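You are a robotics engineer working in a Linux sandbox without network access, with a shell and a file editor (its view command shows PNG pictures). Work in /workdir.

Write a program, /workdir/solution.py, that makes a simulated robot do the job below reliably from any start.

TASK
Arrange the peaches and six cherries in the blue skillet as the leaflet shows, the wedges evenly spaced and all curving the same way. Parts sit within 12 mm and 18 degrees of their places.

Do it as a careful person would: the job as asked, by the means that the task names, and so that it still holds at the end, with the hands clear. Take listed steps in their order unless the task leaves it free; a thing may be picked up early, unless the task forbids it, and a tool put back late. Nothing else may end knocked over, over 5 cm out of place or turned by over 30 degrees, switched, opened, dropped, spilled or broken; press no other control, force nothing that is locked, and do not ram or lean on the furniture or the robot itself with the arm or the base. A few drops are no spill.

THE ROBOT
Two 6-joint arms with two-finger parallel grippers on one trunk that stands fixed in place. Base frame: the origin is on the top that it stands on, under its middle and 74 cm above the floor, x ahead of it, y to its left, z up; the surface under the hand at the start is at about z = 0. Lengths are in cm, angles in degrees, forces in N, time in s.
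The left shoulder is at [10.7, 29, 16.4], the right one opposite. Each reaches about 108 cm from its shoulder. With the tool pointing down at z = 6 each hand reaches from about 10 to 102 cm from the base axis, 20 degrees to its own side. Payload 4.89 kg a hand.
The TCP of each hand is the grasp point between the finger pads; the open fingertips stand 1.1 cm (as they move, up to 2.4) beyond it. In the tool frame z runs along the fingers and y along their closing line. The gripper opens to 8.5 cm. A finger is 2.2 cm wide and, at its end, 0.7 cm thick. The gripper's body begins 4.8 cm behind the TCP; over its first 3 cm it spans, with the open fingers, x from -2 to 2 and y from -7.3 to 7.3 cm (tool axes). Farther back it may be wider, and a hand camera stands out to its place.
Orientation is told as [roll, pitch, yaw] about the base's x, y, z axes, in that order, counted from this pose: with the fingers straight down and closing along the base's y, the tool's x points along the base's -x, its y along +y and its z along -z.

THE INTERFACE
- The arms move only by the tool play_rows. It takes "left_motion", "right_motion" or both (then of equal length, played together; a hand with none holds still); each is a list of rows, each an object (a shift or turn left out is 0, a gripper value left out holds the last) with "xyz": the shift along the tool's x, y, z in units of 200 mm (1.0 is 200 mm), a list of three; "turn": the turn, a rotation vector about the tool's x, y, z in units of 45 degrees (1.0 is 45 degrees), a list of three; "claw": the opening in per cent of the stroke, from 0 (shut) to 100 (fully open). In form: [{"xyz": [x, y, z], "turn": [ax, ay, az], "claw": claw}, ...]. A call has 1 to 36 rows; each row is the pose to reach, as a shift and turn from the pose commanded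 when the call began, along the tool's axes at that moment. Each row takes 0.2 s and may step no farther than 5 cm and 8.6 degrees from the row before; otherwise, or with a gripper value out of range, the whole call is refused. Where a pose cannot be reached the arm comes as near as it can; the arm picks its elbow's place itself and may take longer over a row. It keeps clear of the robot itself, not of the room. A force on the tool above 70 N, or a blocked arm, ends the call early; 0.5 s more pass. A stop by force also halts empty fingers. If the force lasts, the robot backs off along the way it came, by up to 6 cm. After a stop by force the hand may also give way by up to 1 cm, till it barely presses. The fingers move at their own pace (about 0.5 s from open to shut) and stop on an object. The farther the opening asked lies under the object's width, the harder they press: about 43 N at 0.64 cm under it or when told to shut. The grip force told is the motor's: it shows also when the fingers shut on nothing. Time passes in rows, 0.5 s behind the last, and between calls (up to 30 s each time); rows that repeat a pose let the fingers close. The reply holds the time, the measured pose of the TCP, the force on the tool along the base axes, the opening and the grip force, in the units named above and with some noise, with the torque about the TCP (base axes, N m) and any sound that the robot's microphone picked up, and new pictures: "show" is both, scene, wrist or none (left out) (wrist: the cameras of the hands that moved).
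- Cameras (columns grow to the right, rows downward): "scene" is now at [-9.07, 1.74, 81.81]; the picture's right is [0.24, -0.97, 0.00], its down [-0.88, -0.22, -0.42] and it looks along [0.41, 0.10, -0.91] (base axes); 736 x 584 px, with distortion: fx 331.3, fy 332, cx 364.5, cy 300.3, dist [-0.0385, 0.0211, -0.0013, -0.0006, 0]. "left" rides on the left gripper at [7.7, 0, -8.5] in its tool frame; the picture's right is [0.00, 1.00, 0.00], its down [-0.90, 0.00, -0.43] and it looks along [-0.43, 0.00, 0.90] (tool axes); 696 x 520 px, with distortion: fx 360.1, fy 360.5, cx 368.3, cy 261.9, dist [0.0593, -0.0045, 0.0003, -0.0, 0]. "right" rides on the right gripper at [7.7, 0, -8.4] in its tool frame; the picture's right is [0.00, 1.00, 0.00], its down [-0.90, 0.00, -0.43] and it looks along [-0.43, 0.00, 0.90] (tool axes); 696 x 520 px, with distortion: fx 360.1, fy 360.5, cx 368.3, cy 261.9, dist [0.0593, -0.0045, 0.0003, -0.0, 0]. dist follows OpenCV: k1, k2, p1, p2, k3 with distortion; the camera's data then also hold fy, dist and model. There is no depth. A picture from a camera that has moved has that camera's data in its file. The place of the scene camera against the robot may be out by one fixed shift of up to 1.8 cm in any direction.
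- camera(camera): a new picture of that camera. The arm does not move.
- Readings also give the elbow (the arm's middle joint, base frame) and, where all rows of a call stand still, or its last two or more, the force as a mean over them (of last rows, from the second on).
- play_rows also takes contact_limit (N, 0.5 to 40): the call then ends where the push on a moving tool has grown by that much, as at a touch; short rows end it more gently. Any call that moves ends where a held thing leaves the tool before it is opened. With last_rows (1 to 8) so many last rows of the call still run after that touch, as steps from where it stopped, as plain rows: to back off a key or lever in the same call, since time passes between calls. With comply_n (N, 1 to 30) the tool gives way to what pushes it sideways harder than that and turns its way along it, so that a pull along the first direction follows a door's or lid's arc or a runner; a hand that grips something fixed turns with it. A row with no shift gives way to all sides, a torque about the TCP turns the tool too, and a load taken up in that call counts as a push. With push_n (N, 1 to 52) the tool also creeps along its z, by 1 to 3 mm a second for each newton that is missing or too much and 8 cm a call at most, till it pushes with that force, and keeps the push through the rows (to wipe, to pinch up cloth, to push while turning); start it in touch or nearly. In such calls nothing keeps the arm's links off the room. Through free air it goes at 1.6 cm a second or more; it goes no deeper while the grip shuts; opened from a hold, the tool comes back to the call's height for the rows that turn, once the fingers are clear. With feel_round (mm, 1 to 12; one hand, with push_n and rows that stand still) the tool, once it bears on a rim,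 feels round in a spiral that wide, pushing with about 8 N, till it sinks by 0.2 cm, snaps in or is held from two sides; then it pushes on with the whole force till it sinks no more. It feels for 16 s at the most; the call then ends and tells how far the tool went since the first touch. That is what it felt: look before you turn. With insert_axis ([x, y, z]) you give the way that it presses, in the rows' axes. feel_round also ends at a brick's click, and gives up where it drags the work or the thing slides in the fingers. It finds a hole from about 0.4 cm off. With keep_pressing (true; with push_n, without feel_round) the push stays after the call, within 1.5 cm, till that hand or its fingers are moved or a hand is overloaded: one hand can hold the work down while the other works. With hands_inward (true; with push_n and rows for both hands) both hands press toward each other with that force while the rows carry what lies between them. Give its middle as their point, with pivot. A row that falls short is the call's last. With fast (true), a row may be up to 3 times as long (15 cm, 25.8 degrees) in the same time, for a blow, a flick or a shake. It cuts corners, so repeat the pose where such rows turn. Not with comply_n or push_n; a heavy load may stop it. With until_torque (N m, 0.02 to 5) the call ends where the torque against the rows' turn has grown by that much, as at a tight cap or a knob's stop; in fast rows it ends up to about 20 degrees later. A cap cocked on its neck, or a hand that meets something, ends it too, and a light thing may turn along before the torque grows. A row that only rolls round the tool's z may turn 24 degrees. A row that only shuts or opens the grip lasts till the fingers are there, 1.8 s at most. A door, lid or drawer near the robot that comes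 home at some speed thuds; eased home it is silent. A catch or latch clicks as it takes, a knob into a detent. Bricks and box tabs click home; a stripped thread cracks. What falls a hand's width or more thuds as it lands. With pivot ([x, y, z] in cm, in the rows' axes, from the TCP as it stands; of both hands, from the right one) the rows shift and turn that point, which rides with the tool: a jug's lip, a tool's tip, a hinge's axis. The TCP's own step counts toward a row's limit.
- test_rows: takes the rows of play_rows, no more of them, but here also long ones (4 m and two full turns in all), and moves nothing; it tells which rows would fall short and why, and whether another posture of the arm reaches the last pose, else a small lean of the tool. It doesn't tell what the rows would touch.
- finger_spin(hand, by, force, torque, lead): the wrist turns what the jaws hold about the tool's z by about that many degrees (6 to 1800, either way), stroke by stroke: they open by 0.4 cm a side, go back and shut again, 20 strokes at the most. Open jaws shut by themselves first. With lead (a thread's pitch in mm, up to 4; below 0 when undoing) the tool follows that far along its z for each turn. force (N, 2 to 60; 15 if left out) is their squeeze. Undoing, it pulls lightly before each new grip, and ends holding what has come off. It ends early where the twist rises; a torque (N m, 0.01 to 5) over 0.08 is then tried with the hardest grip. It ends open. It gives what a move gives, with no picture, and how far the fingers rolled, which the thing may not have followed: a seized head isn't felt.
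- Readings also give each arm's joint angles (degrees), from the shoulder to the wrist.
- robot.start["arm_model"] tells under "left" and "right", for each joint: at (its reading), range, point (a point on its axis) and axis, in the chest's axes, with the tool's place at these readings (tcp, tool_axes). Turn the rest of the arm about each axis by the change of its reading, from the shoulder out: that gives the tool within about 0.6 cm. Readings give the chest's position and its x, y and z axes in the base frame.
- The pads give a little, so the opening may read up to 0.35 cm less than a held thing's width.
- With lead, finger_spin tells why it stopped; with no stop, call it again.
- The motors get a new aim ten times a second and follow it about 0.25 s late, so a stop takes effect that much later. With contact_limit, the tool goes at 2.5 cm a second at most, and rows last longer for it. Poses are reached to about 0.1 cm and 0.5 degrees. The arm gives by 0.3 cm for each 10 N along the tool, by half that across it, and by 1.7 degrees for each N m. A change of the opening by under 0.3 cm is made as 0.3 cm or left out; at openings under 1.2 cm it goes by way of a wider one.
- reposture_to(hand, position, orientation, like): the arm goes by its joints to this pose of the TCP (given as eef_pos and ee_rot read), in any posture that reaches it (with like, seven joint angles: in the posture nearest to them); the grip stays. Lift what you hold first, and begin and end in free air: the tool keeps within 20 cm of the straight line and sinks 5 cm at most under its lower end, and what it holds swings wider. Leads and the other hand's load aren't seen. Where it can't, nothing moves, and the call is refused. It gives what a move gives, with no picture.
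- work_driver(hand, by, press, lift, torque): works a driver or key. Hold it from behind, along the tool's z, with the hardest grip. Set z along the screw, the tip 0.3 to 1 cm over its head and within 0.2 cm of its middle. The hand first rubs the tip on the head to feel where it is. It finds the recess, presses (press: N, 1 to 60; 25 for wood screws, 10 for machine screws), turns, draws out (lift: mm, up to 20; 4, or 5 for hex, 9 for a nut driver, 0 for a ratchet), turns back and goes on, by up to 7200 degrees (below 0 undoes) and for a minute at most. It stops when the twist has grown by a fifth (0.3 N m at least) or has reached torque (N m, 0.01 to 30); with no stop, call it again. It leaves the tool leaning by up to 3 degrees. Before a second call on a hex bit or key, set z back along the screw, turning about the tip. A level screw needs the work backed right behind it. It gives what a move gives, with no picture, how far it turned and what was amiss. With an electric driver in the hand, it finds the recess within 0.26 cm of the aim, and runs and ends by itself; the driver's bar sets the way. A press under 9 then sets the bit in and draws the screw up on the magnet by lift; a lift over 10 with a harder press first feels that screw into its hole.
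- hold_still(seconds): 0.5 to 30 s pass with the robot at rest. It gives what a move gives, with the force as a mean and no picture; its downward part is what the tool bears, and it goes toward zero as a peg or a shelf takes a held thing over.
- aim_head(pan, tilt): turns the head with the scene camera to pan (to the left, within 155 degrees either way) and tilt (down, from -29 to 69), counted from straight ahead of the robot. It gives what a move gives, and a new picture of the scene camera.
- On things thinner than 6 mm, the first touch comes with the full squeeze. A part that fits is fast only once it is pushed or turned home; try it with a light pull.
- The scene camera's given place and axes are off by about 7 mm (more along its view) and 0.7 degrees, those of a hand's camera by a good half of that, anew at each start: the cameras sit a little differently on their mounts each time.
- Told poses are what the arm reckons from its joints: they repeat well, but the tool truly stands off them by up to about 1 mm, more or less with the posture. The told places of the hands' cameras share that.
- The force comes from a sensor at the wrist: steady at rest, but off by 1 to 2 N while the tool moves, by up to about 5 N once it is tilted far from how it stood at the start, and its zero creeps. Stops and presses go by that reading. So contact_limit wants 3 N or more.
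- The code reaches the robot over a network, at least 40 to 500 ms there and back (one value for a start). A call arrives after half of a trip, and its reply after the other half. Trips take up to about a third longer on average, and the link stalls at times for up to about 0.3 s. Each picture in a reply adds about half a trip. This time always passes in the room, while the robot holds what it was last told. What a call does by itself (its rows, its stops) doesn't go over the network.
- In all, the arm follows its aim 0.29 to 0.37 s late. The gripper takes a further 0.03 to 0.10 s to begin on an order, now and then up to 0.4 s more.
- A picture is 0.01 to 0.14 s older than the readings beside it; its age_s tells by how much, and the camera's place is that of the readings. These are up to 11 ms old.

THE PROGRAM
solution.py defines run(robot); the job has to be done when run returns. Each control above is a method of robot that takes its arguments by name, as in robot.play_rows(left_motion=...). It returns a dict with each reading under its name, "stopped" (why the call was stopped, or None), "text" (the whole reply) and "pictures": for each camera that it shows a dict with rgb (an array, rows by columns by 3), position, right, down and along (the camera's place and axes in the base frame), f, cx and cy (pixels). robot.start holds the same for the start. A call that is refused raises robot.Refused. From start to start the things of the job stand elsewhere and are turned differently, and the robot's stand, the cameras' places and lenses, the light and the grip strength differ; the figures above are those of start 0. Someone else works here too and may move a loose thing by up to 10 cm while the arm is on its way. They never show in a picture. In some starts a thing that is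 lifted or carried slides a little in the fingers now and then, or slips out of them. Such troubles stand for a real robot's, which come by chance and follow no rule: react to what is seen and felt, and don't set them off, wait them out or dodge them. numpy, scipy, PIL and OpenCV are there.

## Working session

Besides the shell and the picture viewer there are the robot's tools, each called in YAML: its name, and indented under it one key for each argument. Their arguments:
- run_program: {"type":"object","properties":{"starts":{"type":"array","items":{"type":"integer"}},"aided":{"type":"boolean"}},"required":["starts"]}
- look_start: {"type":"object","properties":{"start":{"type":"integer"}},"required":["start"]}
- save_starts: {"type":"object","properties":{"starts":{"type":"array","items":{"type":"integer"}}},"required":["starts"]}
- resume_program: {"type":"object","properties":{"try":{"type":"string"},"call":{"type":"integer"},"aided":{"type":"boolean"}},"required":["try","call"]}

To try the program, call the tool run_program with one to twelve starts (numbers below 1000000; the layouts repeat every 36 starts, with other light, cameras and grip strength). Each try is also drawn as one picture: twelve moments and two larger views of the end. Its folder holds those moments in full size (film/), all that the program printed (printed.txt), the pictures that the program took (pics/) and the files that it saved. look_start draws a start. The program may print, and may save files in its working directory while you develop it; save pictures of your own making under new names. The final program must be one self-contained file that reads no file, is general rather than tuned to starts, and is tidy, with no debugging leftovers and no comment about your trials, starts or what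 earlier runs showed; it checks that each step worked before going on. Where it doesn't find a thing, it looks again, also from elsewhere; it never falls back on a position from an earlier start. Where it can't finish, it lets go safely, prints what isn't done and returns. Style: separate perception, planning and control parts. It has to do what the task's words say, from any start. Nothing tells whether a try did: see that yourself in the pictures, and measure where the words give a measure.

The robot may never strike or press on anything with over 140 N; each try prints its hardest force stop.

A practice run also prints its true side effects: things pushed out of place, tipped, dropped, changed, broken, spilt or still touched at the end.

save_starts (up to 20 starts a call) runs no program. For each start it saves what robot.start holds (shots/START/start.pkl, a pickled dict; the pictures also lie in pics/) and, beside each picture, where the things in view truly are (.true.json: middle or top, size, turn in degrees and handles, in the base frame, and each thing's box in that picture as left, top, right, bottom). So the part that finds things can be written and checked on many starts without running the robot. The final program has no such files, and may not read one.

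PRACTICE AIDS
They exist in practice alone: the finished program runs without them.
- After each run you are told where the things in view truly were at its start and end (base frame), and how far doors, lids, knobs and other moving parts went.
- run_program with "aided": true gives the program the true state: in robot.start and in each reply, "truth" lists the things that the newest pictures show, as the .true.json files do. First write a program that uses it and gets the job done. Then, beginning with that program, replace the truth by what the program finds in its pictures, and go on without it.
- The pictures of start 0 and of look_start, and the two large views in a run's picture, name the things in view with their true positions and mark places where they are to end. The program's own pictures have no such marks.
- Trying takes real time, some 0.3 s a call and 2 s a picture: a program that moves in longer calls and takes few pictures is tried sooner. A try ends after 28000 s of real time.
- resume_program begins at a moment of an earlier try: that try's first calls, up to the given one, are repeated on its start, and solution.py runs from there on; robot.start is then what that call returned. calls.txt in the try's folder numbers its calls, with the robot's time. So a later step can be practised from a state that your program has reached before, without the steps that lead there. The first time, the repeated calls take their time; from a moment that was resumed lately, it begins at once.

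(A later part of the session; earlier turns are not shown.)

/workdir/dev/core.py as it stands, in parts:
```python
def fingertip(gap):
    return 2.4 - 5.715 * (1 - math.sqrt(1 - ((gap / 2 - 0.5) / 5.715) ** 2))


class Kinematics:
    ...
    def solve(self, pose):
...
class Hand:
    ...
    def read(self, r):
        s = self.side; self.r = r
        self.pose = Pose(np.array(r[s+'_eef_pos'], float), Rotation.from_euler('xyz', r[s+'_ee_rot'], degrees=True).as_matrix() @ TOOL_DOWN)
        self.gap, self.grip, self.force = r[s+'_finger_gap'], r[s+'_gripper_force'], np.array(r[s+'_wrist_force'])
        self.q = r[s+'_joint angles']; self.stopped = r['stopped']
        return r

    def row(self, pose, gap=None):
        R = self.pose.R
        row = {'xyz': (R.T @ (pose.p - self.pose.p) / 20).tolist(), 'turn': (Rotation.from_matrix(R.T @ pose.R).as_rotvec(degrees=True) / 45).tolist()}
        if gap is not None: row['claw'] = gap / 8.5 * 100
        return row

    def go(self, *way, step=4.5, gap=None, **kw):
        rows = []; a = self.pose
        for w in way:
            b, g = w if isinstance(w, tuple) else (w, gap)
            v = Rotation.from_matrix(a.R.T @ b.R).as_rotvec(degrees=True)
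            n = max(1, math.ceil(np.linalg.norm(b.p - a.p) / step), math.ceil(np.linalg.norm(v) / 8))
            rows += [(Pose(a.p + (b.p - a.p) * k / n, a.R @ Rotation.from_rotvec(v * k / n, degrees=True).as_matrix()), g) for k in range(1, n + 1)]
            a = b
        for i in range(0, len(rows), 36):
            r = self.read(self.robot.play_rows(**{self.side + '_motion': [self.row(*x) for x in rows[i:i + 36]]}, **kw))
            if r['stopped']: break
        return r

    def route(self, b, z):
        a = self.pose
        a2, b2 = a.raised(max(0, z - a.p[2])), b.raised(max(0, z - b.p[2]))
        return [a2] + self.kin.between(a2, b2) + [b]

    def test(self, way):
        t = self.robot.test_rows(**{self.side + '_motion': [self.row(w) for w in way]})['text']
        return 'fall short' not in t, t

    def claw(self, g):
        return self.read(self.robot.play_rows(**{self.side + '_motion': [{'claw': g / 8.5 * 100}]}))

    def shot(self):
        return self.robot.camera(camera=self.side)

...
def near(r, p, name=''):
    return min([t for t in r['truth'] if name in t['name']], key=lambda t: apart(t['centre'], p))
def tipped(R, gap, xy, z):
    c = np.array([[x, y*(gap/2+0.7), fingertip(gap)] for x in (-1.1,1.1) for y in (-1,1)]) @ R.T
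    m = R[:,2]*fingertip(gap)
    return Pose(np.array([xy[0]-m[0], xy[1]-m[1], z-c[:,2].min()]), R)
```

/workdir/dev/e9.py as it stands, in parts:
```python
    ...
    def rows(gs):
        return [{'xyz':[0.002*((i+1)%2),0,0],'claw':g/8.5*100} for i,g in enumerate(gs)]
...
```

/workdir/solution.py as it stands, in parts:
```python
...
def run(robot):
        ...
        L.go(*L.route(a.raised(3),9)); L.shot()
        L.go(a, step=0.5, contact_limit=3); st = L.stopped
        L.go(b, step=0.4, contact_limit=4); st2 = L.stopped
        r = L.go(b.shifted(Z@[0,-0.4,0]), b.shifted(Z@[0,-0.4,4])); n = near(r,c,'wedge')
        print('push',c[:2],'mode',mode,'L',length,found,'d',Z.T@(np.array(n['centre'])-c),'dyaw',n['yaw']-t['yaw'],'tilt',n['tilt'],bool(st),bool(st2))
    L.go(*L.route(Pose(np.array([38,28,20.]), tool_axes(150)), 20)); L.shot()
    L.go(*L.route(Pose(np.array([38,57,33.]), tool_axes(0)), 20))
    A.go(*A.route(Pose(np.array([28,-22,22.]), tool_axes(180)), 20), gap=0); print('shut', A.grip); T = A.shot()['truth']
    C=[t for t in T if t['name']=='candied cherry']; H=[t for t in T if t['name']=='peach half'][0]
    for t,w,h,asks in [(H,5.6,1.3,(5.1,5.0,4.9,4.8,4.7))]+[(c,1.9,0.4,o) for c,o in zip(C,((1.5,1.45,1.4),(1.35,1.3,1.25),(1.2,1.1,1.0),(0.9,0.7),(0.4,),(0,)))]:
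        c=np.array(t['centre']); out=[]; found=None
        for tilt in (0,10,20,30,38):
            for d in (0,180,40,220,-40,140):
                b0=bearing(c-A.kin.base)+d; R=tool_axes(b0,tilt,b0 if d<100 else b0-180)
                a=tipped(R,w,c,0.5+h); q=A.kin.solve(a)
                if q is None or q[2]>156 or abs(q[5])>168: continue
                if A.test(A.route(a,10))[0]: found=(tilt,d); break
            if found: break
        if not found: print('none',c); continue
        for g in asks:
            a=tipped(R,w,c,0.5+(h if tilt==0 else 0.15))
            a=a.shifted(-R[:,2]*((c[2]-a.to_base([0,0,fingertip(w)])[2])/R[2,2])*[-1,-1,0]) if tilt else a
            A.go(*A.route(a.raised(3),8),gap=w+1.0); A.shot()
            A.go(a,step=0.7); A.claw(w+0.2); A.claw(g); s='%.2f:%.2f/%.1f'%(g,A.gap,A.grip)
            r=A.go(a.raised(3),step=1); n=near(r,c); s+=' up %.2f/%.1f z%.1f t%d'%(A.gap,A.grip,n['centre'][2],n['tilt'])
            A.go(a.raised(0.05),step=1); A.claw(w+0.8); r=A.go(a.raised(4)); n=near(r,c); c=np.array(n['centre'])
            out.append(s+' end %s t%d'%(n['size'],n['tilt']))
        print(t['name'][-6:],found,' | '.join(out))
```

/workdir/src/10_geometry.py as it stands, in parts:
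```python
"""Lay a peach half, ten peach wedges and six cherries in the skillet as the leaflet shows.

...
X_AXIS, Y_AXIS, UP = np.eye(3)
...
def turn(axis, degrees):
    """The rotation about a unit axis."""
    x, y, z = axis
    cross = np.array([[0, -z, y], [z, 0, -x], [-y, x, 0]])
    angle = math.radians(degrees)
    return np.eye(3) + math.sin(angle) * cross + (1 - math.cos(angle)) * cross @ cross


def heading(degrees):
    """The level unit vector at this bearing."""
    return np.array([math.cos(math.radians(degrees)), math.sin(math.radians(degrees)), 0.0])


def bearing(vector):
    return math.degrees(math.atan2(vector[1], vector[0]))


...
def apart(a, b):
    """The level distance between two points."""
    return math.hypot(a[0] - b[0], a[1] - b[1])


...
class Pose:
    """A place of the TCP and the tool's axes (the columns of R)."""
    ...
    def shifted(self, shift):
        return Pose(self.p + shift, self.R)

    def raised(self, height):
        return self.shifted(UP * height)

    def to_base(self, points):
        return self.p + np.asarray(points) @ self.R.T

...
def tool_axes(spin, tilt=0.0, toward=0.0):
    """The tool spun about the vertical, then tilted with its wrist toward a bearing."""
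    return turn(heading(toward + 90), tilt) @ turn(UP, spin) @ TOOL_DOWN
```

View /workdir/runs/020_start34/film.png

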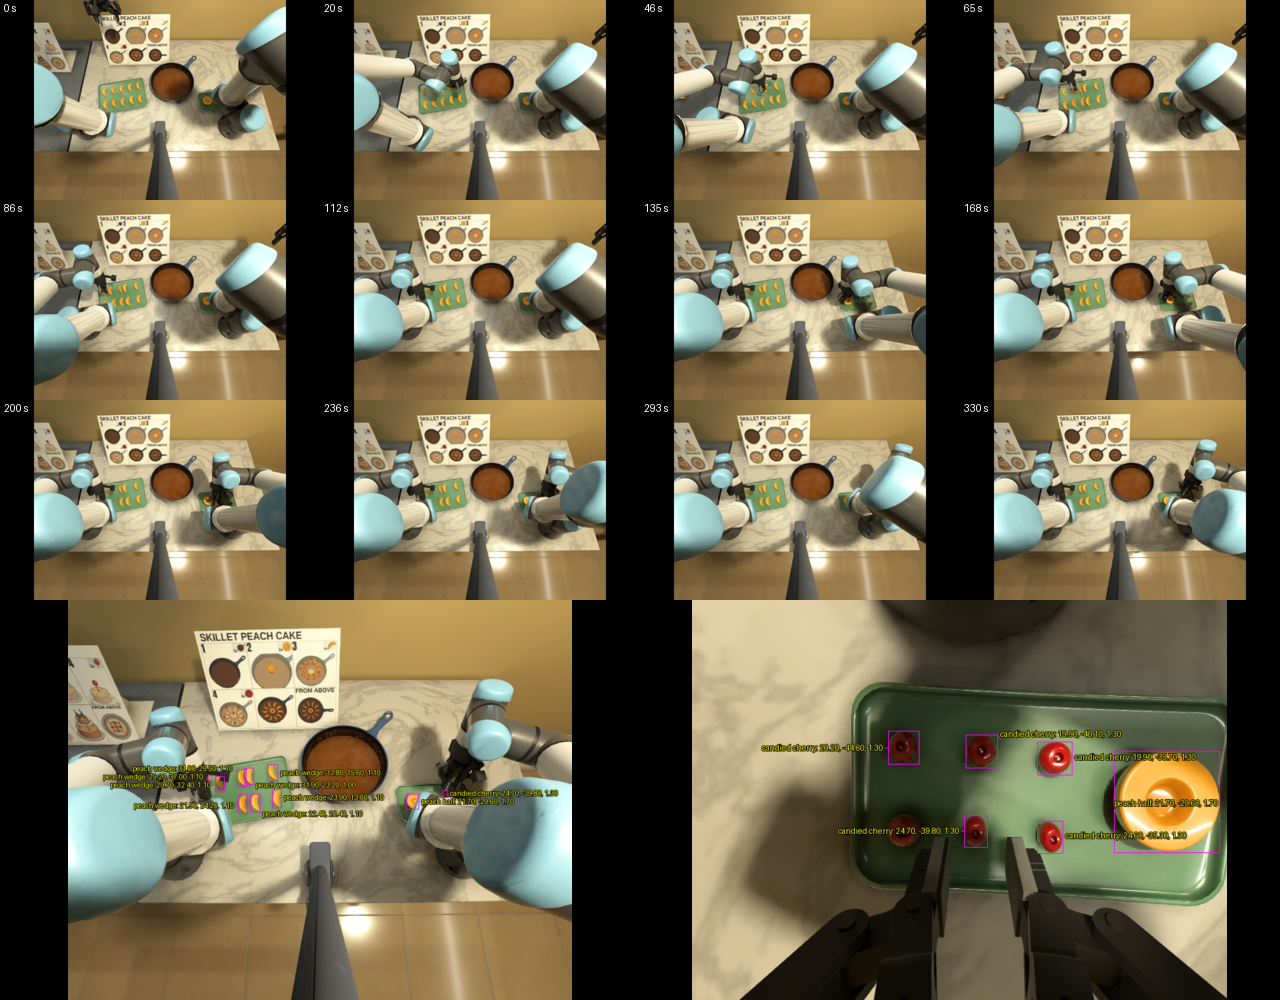

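```bash
cd /workdir && sed -n 1,40p runs/020_start34/calls.txt | cut -c1-200; ls runs/020_start34/pics | head -50 | tr '\n' ' '
```

```text
1 2.0 s play_rows
2 3.9 s play_rows
3 9.2 s play_rows
4 9.4 s camera
5 9.8 s test_rows
6 15.1 s play_rows
7 15.3 s camera
8 17.6 s play_rows
9 20.3 s play_rows
10 21.6 s play_rows
11 21.8 s test_rows
12 25.5 s play_rows
13 25.7 s camera
14 28.2 s play_rows
15 29.6 s play_rows
16 30.9 s play_rows
17 31.1 s test_rows
18 34.8 s play_rows
19 35.0 s camera
20 37.5 s play_rows
21 40.4 s play_rows
22 41.7 s play_rows
23 41.9 s test_rows
24 45.6 s play_rows
25 45.8 s camera
26 47.9 s play_rows
27 49.2 s play_rows
28 50.7 s play_rows
29 50.9 s test_rows
30 54.6 s play_rows
31 54.8 s camera
32 57.1 s play_rows
33 60.3 s play_rows
34 61.6 s play_rows
35 61.8 s test_rows
36 65.5 s play_rows
37 65.8 s camera
38 68.2 s play_rows
39 70.4 s play_rows
40 71.7 s play_rows
000_left.json 000_left.png 000_right.json 000_right.png 000_scene.json 000_scene.png 005_left.json 005_left.png 009_left.json 009_left.png 017_left.json 017_left.png 024_left.json 024_left.png 032_left.json 032_left.png 039_left.json 039_left.png 047_left.json 047_left.png 054_left.json 054_left.png 062_left.json 062_left.png 070_left.json 070_left.png 078_left.json 078_left.png 084_left.json 084_left.png 088_right.json 088_right.png 091_right.json 091_right.png 102_right.json 102_right.png 113_right.json 113_right.png 123_right.json 123_right.png 133_right.json 133_right.png 144_right.json 144_right.png 154_right.json 154_right.png 164_right.json 164_right.png 175_right.json 175_right.png 
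```

```bash
cd /workdir && sed -n 56,72p runs/020_start34/calls.txt | tr '\n' ';'; python -c "
import cv2,numpy as np
f=lambda n:cv2.resize(cv2.imread('runs/020_start34/pics/'+n+'_left.png'),(522,390))
a=np.vstack([np.hstack([f('009'),f('017'),f('032')]),np.hstack([f('070'),f('078'),f('084')])])
cv2.imwrite('tmp/a.png',a)"; cat runs/020_start34/pics/084_left.json | head -30 | tr -d ' \n'
```

```text
56 96.1 s camera;57 98.3 s play_rows;58 101.3 s play_rows;59 102.6 s play_rows;60 102.8 s test_rows;61 106.5 s play_rows;62 106.7 s camera;63 108.8 s play_rows;64 110.1 s play_rows;65 111.4 s play_rows;66 112.5 s play_rows;67 112.7 s camera;68 113.9 s play_rows;69 120.8 s play_rows;70 121.0 s camera;71 121.3 s test_rows;72 127.0 s play_rows;{"position":[25.0,26.63,11.37],"right":[-0.8516,-0.1628,0.4982],"down":[0.0392,0.9281,0.3703],"along":[-0.5227,0.3349,-0.784],"f":360.1,"cx":368.3,"cy":261.9,"fy":360.5,"dist":[0.0593,-0.0045,0.0003,-0.0,0],"model":"radial","age_s":0.047}
```

View /workdir/tmp/a.png

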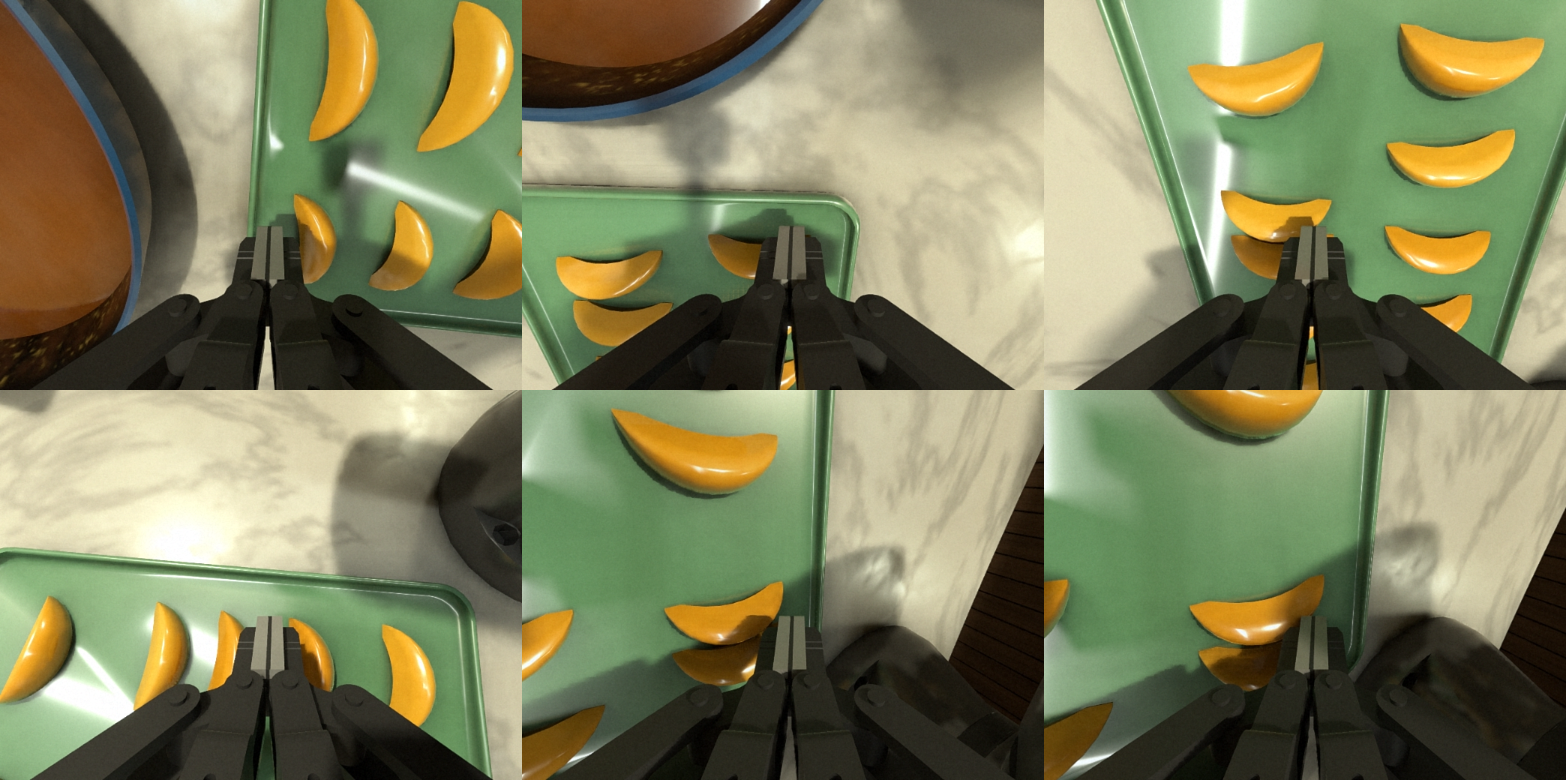

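```bash
cd /workdir && python - <<'E'
s=open('dev/core.py').read()
s=s.replace("""        for i in range(0, len(rows), 36):
            r = self.read(self.robot.play_rows(**{self.side + '_motion': [self.row(*x) for x in rows[i:i + 36]]}, **kw))
            if r['stopped']: break
        return r
""","""        for i in range(0, len(rows), 36):
            r = self.read(self.robot.play_rows(**{self.side + '_motion': [self.row(*x) for x in rows[i:i + 36]]}, **kw))
            if r['stopped']:
                if 'contact_limit' not in kw: print('  STOP', r['stopped'][:120])
                break
        return r
""")
s+='''
def pusher(R, u, gap, xy, z):
    c = np.array([[x, y*(gap/2+t), fingertip(gap)] for x in (-1.1,1.1) for y in (-1,1) for t in (0,0.7)]) @ R.T
    side = np.sign(R[:,1] @ heading(u)); e = np.sign(R[:,0] @ heading(u-90))
    m = R @ [1.1*e, side*gap/2, fingertip(gap)]
    return Pose(np.array([xy[0]-m[0], xy[1]-m[1], z-c[:,2].min()]), R)
'''
open('dev/core.py','w').write(s)
E
cat > dev/e18.py <<'E'
def run(robot):
    L, A = Hand(robot,'left'), Hand(robot,'right')
    rng=np.random.default_rng(int(L.pose.p[0]*100))
    A.go(A.pose.raised(8), Pose(np.array([37,-48,33.]), tool_axes(0)))
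    L.go(L.pose.raised(8), gap=0); print('shut', L.grip)
    L.go(*L.route(Pose(np.array([38,28,20.]), tool_axes(120)), 20), gap=6); T = L.shot()['truth']+robot.start['truth']
    W=[]
    for t in T:
        if t['name']=='peach wedge' and all(apart(t['centre'],w['centre'])>1 for w in W): W.append(t)
    W.sort(key=lambda t: -apart(t['centre'], L.kin.base))
    for i,t in enumerate(W):
        c = np.array(t['centre']); Z = turn(UP, t['yaw']); beta=(35,45)[i%2]; alpha=(25,35,45)[i%3]; cor=np.array([-1.25,0.3,0])
        k0=np.array([0,-1.8,0])+3.22*heading(90-beta)
        path=[k0+[0.25,0.6,0]]+[cor+turn(UP,-a)@(k0-cor) for a in np.linspace(0,alpha,4)]
        found = None
        for tilt in (20,28,35):
          for du in (0,-20,20):
            for flip in (0,180):
                u=t['yaw']+du; R = tool_axes(u+90+flip, tilt, u)
                P=[pusher(R,u,6,c+Z@k,0.65) for k in path]
                qs = [L.kin.solve(x) for x in (P[0],P[-1])]
                if any(q is None or q[2]>156 or abs(q[5])>168 for q in qs): continue
                ok, txt = L.test(L.route(P[0],9)+P[-1:])
                if ok: found = (tilt,du,flip); break
            if found: break
          if found: break
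        if not found: print('none', c); continue
        L.go(*L.route(P[0].raised(3),9)); L.shot()
        L.go(P[0], step=0.5, contact_limit=3); st = L.stopped
        if not st: L.go(*P[1:], step=0.4, contact_limit=4)
        st2 = L.stopped; F=L.force
        for _ in range(2):
            r = L.go(L.pose.shifted(Z@[0.3,0.3,0]), L.pose.shifted(Z@[0.3,0.3,4]))
            if not L.stopped: break
        n = near(r,c,'wedge')
        print('push',c[:2],'b',beta,'a',alpha,found,'d',Z.T@(np.array(n['centre'])-c),'dyaw',n['yaw']-t['yaw'],'tilt',n['tilt'],(st or '')[:25],'|',(st2 or '')[:25],F)
    L.go(*L.route(Pose(np.array([38,28,20.]), tool_axes(120)), 20)); L.shot()
    L.go(*L.route(Pose(np.array([37,48,33.]), tool_axes(0)), 20))
    A.go(*A.route(Pose(np.array([28,-22,22.]), tool_axes(180)), 20), gap=0); print('shut', A.grip); T = A.shot()['truth']
    C=[t for t in T if t['name']=='candied cherry']; H=[t for t in T if t['name']=='peach half'][0]
    for t,w,h,asks in [(H,5.6,1.3,np.repeat(np.arange(5.35,4.94,-0.05),3))]+[(c,1.9,0.4,np.arange(1.34,1.66,0.02)) for c in C[:3]]:
        c=np.array(t['centre']); out=[]; found=None
        for tilt in (0,10,20,30,38):
            for d in (0,180,40,220,-40,140):
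                b0=bearing(c-A.kin.base)+d; R=tool_axes(b0,tilt,b0 if d<100 else b0-180)
                a=tipped(R,w,c,0.5+h); q=A.kin.solve(a)
                if q is None or q[2]>156 or abs(q[5])>168: continue
                if A.test(A.route(a,10))[0]: found=(tilt,d); break
            if found: break
        if not found: print('none',c); continue
        a=tipped(R,w,c,0.5+(h if tilt==0 else 0.15))
        a=a.shifted(-R[:,2]*((c[2]-a.to_base([0,0,fingertip(w)])[2])/R[2,2])*[-1,-1,0]) if tilt else a
        A.go(*A.route(a.raised(3),8),gap=w+1.0); A.go(a,step=0.7)
        for g in asks:
            A.claw(w+0.2); A.claw(g); out.append('%.2f:%.2f/%.1f'%(g,A.gap,A.grip))
        A.claw(w+0.8); A.go(a.raised(4))
        print(t['name'][-6:],found,' '.join(out))
E
cat src/10_geometry.py dev/core.py dev/e18.py > solution.py
```

```text
(no output)
```

run_program:
  starts: [34,0]
  aided: true

```text
start 34: the program ran to its end; ended at 337 s after 241 calls; force stops 0; side effects: pw half broken; pw cherry broken; pw cherry broken; pw cherry broken; picture: runs/021_start34/film.png
truly, at the start (base frame, cm): peach wedge middle [20.0, 34.2, 1.1], turned 11.0 degrees; peach wedge middle [21.0, 28.8, 1.1], turned 15.0 degrees; peach wedge middle [22.0, 23.4, 1.1], turned 5.0 degrees; peach wedge middle [23.0, 18.0, 1.1], turned 14.0 degrees; peach wedge middle [24.0, 12.5, 1.1], turned 12.0 degrees; peach wedge middle [29.0, 35.9, 1.1], turned 5.0 degrees; peach wedge middle [30.1, 30.4, 1.1], turned 16.0 degrees; peach wedge middle [31.1, 25.0, 1.1], turned 8.0 degrees; peach wedge middle [32.1, 19.6, 1.1], turned 8.0 degrees; peach wedge middle [33.1, 14.2, 1.1], turned 16.0 degrees; peach half middle [21.9, -29.4, 1.7], turned -86.0 degrees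; candied cherry middle [19.9, -35.7, 1.3], turned -86.0 degrees; candied cherry middle [24.6, -35.4, 1.3], turned 64.0 degrees; candied cherry middle [24.9, -39.8, 1.3], turned 114.0 degrees; candied cherry middle [25.2, -44.2, 1.3], turned 164.0 degrees; peach cake leaflet middle [59.9, 14.6, 13.3], turned -89.0 degrees
truly, at the end (base frame, cm): peach wedge middle [19.7, 33.7, 1.1], turned -2.0 degrees; peach wedge middle [20.3, 27.7, 1.1], turned -7.0 degrees; peach wedge middle [21.6, 22.8, 1.1], turned -7.0 degrees; peach wedge middle [22.6, 17.1, 1.1], turned -2.0 degrees; peach wedge middle [23.4, 11.8, 1.1], turned -7.0 degrees; peach wedge middle [28.3, 35.1, 1.1], turned -11.0 degrees; peach wedge middle [29.3, 29.6, 1.1], turned -3.0 degrees; peach wedge middle [30.7, 24.5, 1.1], turned -5.0 degrees; peach wedge middle [31.3, 18.7, 1.1], turned -15.0 degrees; peach wedge middle [32.8, 13.7, 1.1], turned 5.0 degrees; peach half middle [21.8, -29.4, 1.7], turned -90.0 degrees; candied cherry middle [19.8, -35.7, 1.3], turned -87.0 degrees; candied cherry middle [20.1, -40.0, 1.3], turned -36.0 degrees; candied cherry middle [20.4, -44.4, 1.3], turned 13.0 degrees; candied cherry middle [24.7, -35.4, 1.3], turned 63.0 degrees; candied cherry middle [24.9, -39.8, 1.3], turned 113.0 degrees
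shut 29.4
push [33.1 14.2] b 35 a 25 (20, 0, 0) d [-0.43 -0.4   0.  ] dyaw -11.0 tilt 25  |  [-0.9  0.7  0.4]
push [24.  12.5] b 45 a 35 (20, 0, 0) d [-0.73 -0.56  0.  ] dyaw -19.0 tilt 25  |  [-0.6  0.7  0.7]
push [32.1 19.6] b 35 a 45 (20, 0, 0) d [-0.92 -0.78  0.  ] dyaw -23.0 tilt 25  |  [-0.7  0.6  0.8]
push [31.1 25. ] b 45 a 25 (20, 0, 0) d [-0.47 -0.44  0.  ] dyaw -13.0 tilt 25  |  [-0.9 -0.1  0.9]
push [23. 18.] b 35 a 35 (20, 0, 0) d [-0.61 -0.78  0.  ] dyaw -16.0 tilt 25  |  [-0.6  0.5  1.1]
push [30.1 30.4] b 45 a 45 (20, 0, 0) d [-0.99 -0.55  0.  ] dyaw -19.0 tilt 25  |  [-0.7  0.4  0.7]
push [22.  23.4] b 35 a 25 (20, 0, 0) d [-0.45 -0.56  0.  ] dyaw -12.0 tilt 25  |  [-0.5  0.6  0.7]
push [29.  35.9] b 45 a 35 (20, 0, 0) d [-0.77 -0.74  0.  ] dyaw -16.0 tilt 25  |  [-0.5  0.3  1.1]
push [21.  28.8] b 35 a 45 (20, -20, 0) d [-0.96 -0.88  0.  ] dyaw -22.0 tilt 25  |  [-0.2  0.4  0.8]
push [20.  34.2] b 45 a 25 (28, -20, 0) d [-0.39 -0.43  0.  ] dyaw -13.0 tilt 25  |  [-0.7  0.3  0.8]
shut 31.5
h half (20, 0) 5.35:5.40/1.5 5.35:5.36/0.0 5.35:5.36/0.1 5.30:5.29/0.1 5.30:5.29/0.4 5.30:5.29/0.8 5.25:5.29/0.3 5.25:5.33/0.2 5.25:5.33/0.2 5.20:5.26/0.8 5.20:5.26/0.3 5.20:5.26/0.1 5.15:5.15/0.5 5.15:5.18/1.1 5.15:5.18/0.8 5.10:5.15/1.0 5.10:5.15/0.6 5.10:5.18/1.2 5.05:5.11/0.1 5.05:5.11/0.0 5.05:5.11/0.3 5.00:5.00/0.3 5.00:5.04/0.0 5.00:5.04/0.1 4.95:4.97/0.8 4.95:5.00/0.5 4.95:5.00/0.4
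cherry (30, 0) 1.34:1.58/11.6 1.36:1.58/8.9 1.38:1.58/9.9 1.40:1.58/8.1 1.42:1.58/7.5 1.44:1.58/8.0 1.46:1.66/4.9 1.48:1.66/4.4 1.50:1.66/4.2 1.52:1.66/3.8 1.54:1.66/3.6 1.56:1.80/0.1 1.58:1.66/0.1 1.60:1.66/0.1 1.62:1.66/0.1 1.64:1.66/0.0
cherry (30, 0) 1.34:1.69/13.1 1.36:1.69/10.6 1.38:1.69/10.5 1.40:1.69/10.7 1.42:1.69/8.3 1.44:1.69/7.7 1.46:1.69/9.3 1.48:1.73/6.4 1.50:1.69/7.8 1.52:1.73/5.2 1.54:1.73/4.2 1.56:1.73/4.3 1.58:1.73/3.9 1.60:1.73/3.6 1.62:1.73/3.5 1.64:1.58/0.0
cherry (30, 0) 1.34:1.58/10.8 1.36:1.58/10.7 1.38:1.58/8.0 1.40:1.66/7.7 1.42:1.66/7.7 1.44:1.66/6.9 1.46:1.66/5.7 1.48:1.58/7.9 1.50:1.66/5.0 1.52:1.66/4.4 1.54:1.66/3.9 1.56:1.66/3.9 1.58:1.84/0.0 1.60:1.66/0.1 1.62:1.66/0.0 1.64:1.66/0.1

start 0: the program ran to its end; ended at 332 s after 239 calls; force stops 0; side effects: pw half broken; pw cherry broken; pw cherry broken; picture: runs/021_start0/film.png
truly, at the start (base frame, cm): peach wedge middle [35.4, 42.4, 1.1], turned -12.0 degrees; peach wedge middle [34.2, 37.0, 1.1], turned -8.0 degrees; peach wedge middle [33.1, 31.6, 1.1], turned -18.0 degrees; peach wedge middle [31.9, 26.2, 1.1], turned -9.0 degrees; peach wedge middle [30.7, 20.9, 1.1], turned -11.0 degrees; peach wedge middle [44.4, 40.4, 1.1], turned -18.0 degrees; peach wedge middle [43.2, 35.0, 1.1], turned -7.0 degrees; peach wedge middle [42.1, 29.6, 1.1], turned -15.0 degrees; peach wedge middle [40.9, 24.3, 1.1], turned -15.0 degrees; peach wedge middle [39.7, 18.9, 1.1], turned -7.0 degrees; peach half middle [14.7, -14.0, 1.7], turned -54.0 degrees; candied cherry middle [16.3, -20.4, 1.3], turned -54.0 degrees; candied cherry middle [18.9, -24.0, 1.3], turned -4.0 degrees; candied cherry middle [21.4, -27.6, 1.3], turned 46.0 degrees; candied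 cherry middle [20.2, -17.6, 1.3], turned 96.0 degrees; candied cherry middle [22.8, -21.2, 1.3], turned 146.0 degrees
truly, at the end (base frame, cm): peach wedge middle [34.6, 41.9, 1.1], turned -27.0 degrees; peach wedge middle [33.7, 36.6, 1.1], turned -21.0 degrees; peach wedge middle [32.0, 31.1, 1.1], turned -40.0 degrees; peach wedge middle [31.4, 25.8, 1.1], turned -20.0 degrees; peach wedge middle [29.6, 20.5, 1.1], turned -31.0 degrees; peach wedge middle [43.3, 39.9, 1.1], turned -40.0 degrees; peach wedge middle [42.5, 34.4, 1.1], turned -23.0 degrees; peach wedge middle [41.5, 29.4, 1.1], turned -25.0 degrees; peach wedge middle [40.0, 24.0, 1.1], turned -30.0 degrees; peach wedge middle [39.3, 18.5, 1.1], turned -17.0 degrees; peach half middle [14.7, -14.0, 1.7], turned -56.0 degrees; candied cherry middle [16.3, -20.4, 1.3], turned -48.0 degrees; candied cherry middle [18.9, -24.0, 1.3], turned -14.0 degrees; candied cherry middle [21.4, -27.6, 1.3], turned 45.0 degrees; candied cherry middle [20.2, -17.6, 1.3], turned 96.0 degrees; candied cherry middle [22.8, -21.2, 1.3], turned 146.0 degrees
shut 33.5
push [39.7 18.9] b 35 a 25 (20, 0, 0) d [-0.35 -0.45  0.  ] dyaw -10.0 tilt 25  |  [1.3 0.4 0.1]
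push [40.9 24.3] b 45 a 35 (20, 0, 0) d [-0.79 -0.52  0.  ] dyaw -15.0 tilt 25  |  [ 1.2  0.7 -0.3]
push [44.4 40.4] b 35 a 45 (20, 0, 0) d [-0.89 -0.82  0.  ] dyaw -22.0 tilt 25  |  [ 1.3 -0.2  0. ]
push [42.1 29.6] b 45 a 25 (20, 0, 0) d [-0.53 -0.35  0.  ] dyaw -10.0 tilt 25  |  [ 1.6  0.5 -0.3]
push [43.2 35. ] b 35 a 35 (20, 0, 0) d [-0.62 -0.68  0.  ] dyaw -16.0 tilt 25  |  [1.4 1.1 0.2]
push [30.7 20.9] b 45 a 45 (20, 0, 0) d [-1.  -0.6  0. ] dyaw -20.0 tilt 25  |  [1.5 0.  0.8]
push [31.9 26.2] b 35 a 25 (20, 0, 0) d [-0.43 -0.47  0.  ] dyaw -11.0 tilt 25  |  [ 0.7  0.3 -0.4]
push [35.4 42.4] b 45 a 35 (20, 0, 0) d [-0.68 -0.66  0.  ] dyaw -15.0 tilt 25  |  [1.7 1.1 0.2]
push [33.1 31.6] b 35 a 45 (20, 0, 0) d [-0.89 -0.82  0.  ] dyaw -22.0 tilt 25  |  [1.2 1.2 0.2]
push [34.2 37. ] b 45 a 25 (20, 0, 0) d [-0.44 -0.47  0.  ] dyaw -13.0 tilt 25  |  [ 1.   0.3 -0.6]
shut 34.0
h half (0, 0) 5.35:5.41/1.6 5.35:5.41/0.7 5.35:5.28/2.6 5.30:5.28/2.4 5.30:5.35/0.1 5.30:5.35/0.1 5.25:5.25/0.2 5.25:5.25/0.0 5.25:5.25/0.1 5.20:5.25/0.1 5.20:5.25/0.1 5.20:5.25/0.0 5.15:5.21/0.8 5.15:5.21/0.3 5.15:5.21/0.5 5.10:5.12/1.2 5.10:5.15/0.5 5.10:5.05/2.5 5.05:5.02/3.3 5.05:5.08/1.4 5.05:5.02/3.3 5.00:4.95/0.0 5.00:4.95/0.1 5.00:4.95/0.1 4.95:4.95/0.0 4.95:4.95/0.1 4.95:4.95/0.0
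cherry (10, 0) 1.34:1.65/14.4 1.36:1.65/11.5 1.38:1.65/12.0 1.40:1.65/11.7 1.42:1.65/9.2 1.44:1.65/10.1 1.46:1.65/7.9 1.48:1.68/5.6 1.50:1.65/8.6 1.52:1.68/5.6 1.54:1.68/4.6 1.56:1.68/4.5 1.58:1.68/3.9 1.60:1.39/32.2 1.62:1.65/0.0 1.64:1.65/0.0
cherry (10, 0) 1.34:1.65/14.3 1.36:1.65/11.7 1.38:1.65/11.5 1.40:1.65/9.6 1.42:1.65/9.3 1.44:1.65/8.0 1.46:1.65/9.3 1.48:1.65/9.3 1.50:1.68/5.8 1.52:1.65/7.9 1.54:1.68/5.6 1.56:1.68/4.2 1.58:1.68/4.6 1.60:1.68/4.4 1.62:1.58/0.1 1.64:1.68/0.0
cherry (20, 0) 1.34:1.68/17.0 1.36:1.68/16.0 1.38:1.68/11.9 1.40:1.68/11.5 1.42:1.68/10.9 1.44:1.72/9.4 1.46:1.72/8.4 1.48:1.72/10.7 1.50:1.72/6.5 1.52:1.72/9.1 1.54:1.72/5.7 1.56:1.75/4.6 1.58:1.75/4.6 1.60:1.75/4.3 1.62:1.75/4.0 1.64:1.75/4.1
```

```bash
cd /workdir && ls runs/020_start34/pics | grep right.png | tr '\n' ' '; ls runs/021_start0/film; grep -h "half" runs/01[0-9]*/printed.txt | cut -c1-330; python -c "
import cv2,numpy as np,glob
fs=sorted(glob.glob('runs/020_start34/pics/*right.png'))
f=lambda n:cv2.imread(n)[130:430,160:560]
a=np.vstack([np.hstack([f(fs[i]) for i in (2,3,4,5)]),np.hstack([f(fs[i]) for i in (6,7,13,-1)])])
cv2.imwrite('tmp/a.png',a)"
```

```text
000_right.png 088_right.png 091_right.png 102_right.png 113_right.png 123_right.png 133_right.png 144_right.png 154_right.png 164_right.png 175_right.png 185_right.png 195_right.png 206_right.png 216_right.png 226_right.png 237_right.png 246_right.png 257_right.png 00_0s.png
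01_26s.png
02_44s.png
03_67s.png
04_84s.png
05_111s.png
06_131s.png
07_163s.png
08_193s.png
09_239s.png
10_281s.png
11_332s.png
h half 5.35 5.41/0.1 up 5.41/0.0 z1.7 t0 end [5.6, 5.6, 2.3] 0 | 5.30 5.31/1.0 up 5.35/1.1 z4.7 t0 end [5.6, 5.6, 2.3] 0 | 5.20 5.15/3.0 up 5.12/3.0 z4.6 t0 end [5.6, 5.6, 2.3] 0 | 5.10 5.21/2.2 up 5.21/1.8 z4.6 t0 end [5.6, 5.6, 2.3] 0
h half 5.35 5.36/0.1 up 5.36/0.1 z1.7 t0 end [5.6, 5.6, 2.3] 0 | 5.30 5.36/0.1 up 5.36/0.0 z1.7 t0 end [5.6, 5.6, 2.3] 0 | 5.20 5.28/0.8 up 5.25/0.1 z1.7 t0 end [5.6, 5.6, 2.3] 0 | 5.10 5.15/0.6 up 5.15/0.6 z4.0 t4 end [5.6, 5.6, 2.3] 0
```

View /workdir/tmp/a.png

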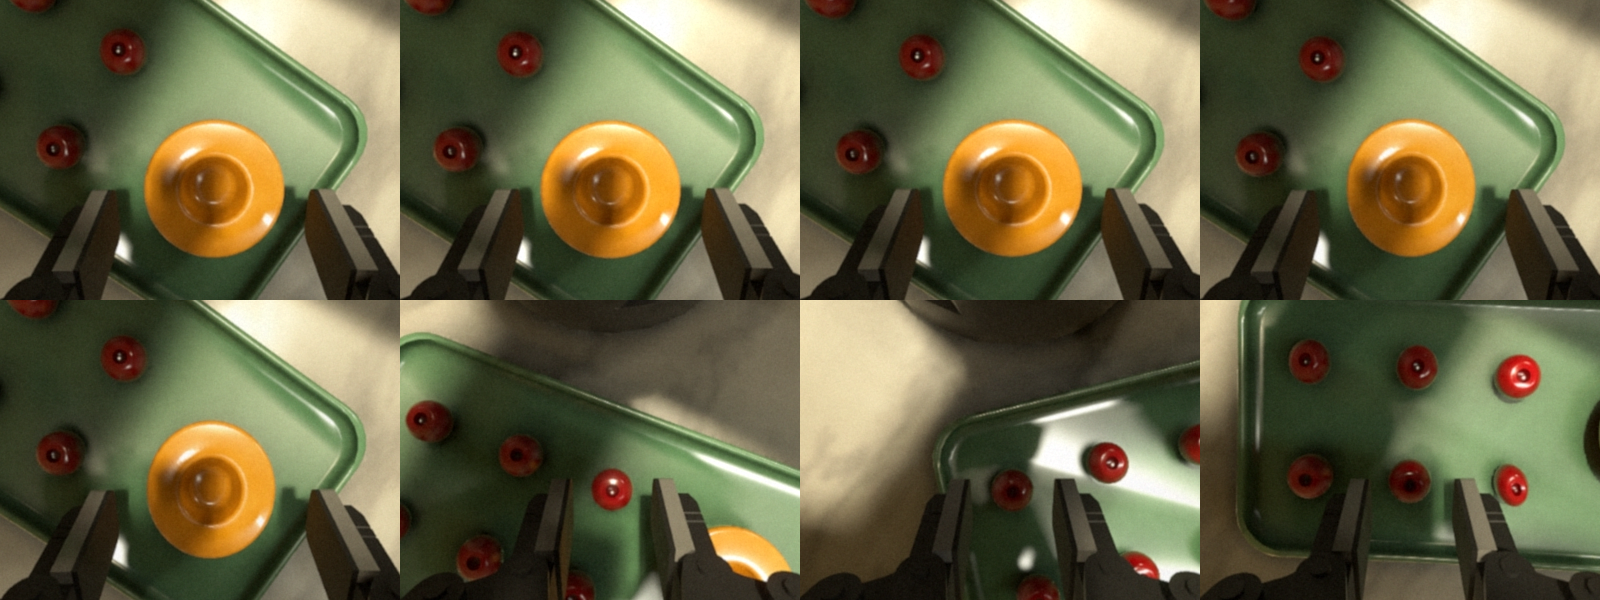

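```bash
cd /workdir && cat > dev/e19.py <<'E'
def width(r):
    p=r['pictures']['right']; im=p['rgb'].astype(int)
    m=((im[...,0]>im[...,1]+15)&(im[...,1]>im[...,2]+25)&(im[...,0]>90)&(im[...,0]>1.8*im[...,2])).astype(np.uint8)
    n,lab,st,ce=cv2.connectedComponentsWithStats(m); k=1+np.argmax(st[1:,4]); return st[k,2]
def wedge_pose(c,yaw,flip,gap,off,z,phi=26):
    R=tool_axes(yaw+flip,phi,yaw+90)
    return tipped(R,gap,c+turn(UP,yaw)@[0,off,0],z)
def run(robot):
    L, A = Hand(robot,'left'), Hand(robot,'right')
    rng=np.random.default_rng(int(L.pose.p[0]*100))
    L.go(L.pose.raised(8), Pose(np.array([37,48,33.]), tool_axes(0)))
    A.go(A.pose.raised(8),gap=0); shut=A.grip
    H=[t for t in robot.start['truth'] if t['name']=='peach half'][0]; c=np.array(H['centre']); found=None
    for tilt in (0,10,20,30,38):
        for d in (0,180,40,220,-40,140):
            b0=bearing(c-A.kin.base)+d; R=tool_axes(b0,tilt,b0 if d<100 else b0-180)
            a=tipped(R,5.3,c,1.3); q=A.kin.solve(a)
            if q is None or q[2]>156 or abs(q[5])>168: continue
            if A.test(A.route(a,10))[0]: found=(tilt,d); break
        if found: break
    a=Pose(np.array([c[0],c[1],2.7])-R[:,2]*(fingertip(5.3)-1.0),R)
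    A.go(*A.route(a.raised(3),12),gap=7.0); A.go(a,step=0.7); out=[width(A.shot())]
    for g in [5.1]*10+[5.0]*7+[5.2]*5:
        A.claw(5.8); A.claw(g); s='%.2f:%.2f/%.1f'%(g,A.gap,A.grip); A.claw(7); out.append(s+'w%d'%width(A.shot()))
    print('half',shut,found,*out)
    A.go(a.raised(5)); A.go(*A.route(Pose(np.array([37,-48,33.]), tool_axes(0)),20))
    L.go(*L.route(Pose(np.array([38,28,20.]), tool_axes(120)), 20), gap=3); T = L.shot()['truth']+robot.start['truth']
    W=[]
    for t in T:
        if t['name']=='peach wedge' and all(apart(t['centre'],w['centre'])>1 for w in W): W.append(t)
    for t in W:
        c=np.array(t['centre']); y=t['yaw']; out=[]
        for off in rng.permutation([-0.45,-0.2,0.2,0.45])[:2]:
            yy=y+rng.normal(0,3); cc=c+turn(UP,y)@[rng.normal(0,0.2),off,0]
            G=lambda g,z: wedge_pose(cc,yy,0,g,0.3,z)
            q=L.kin.solve(G(3,0.5))
            if q[2]>155: break
            L.go(*L.route(G(3,3.2),7),gap=3); L.shot()
            L.go(G(3,0.9),step=0.5,contact_limit=3); s='X' if L.stopped else ''
            L.go(G(3,0.2),step=0.1,contact_limit=3); z=L.pose.p[2]-G(3,0).p[2]; s+='off%.2f z%.2f/%.1f'%(off,z,L.force[2])
            h=z+0.15
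            L.go(G(3,h)); s+=' h%.2f/%.1f'%(L.pose.p[2]-G(3,z).p[2],L.force[2])
            L.go((G(3,h),2.3),(G(2.3,h),2.3),(G(1.9,h),1.9),(G(1.55,h),1.9),(G(1.55,h),1.9)); s+=' h%.2f/%.1f/%.1f'%(L.pose.p[2]-G(1.55,z).p[2],L.force[2],L.grip)
            L.claw(1.25); s+=' %.2f/%.1f/%.1f'%(L.gap,L.grip,L.force[2])
            r=L.go(G(1.55,h+0.5),G(1.55,h+3),step=1.3); n=near(r,c); s+=' up %.1f z%.1f'%(L.grip,n['centre'][2])
            L.go(G(1.55,h+0.1),step=1); L.claw(2.4); r=L.go(G(2.4,h+0.3),G(2.4,h+3)); n=near(r,c); s+=' t%d'%n['tilt']; c=np.array(n['centre']); y=n['yaw']
            out.append(s)
        if out: print(' | '.join(out))
E
cat src/10_geometry.py dev/core.py dev/e19.py > solution.py
```

```text
(no output)
```

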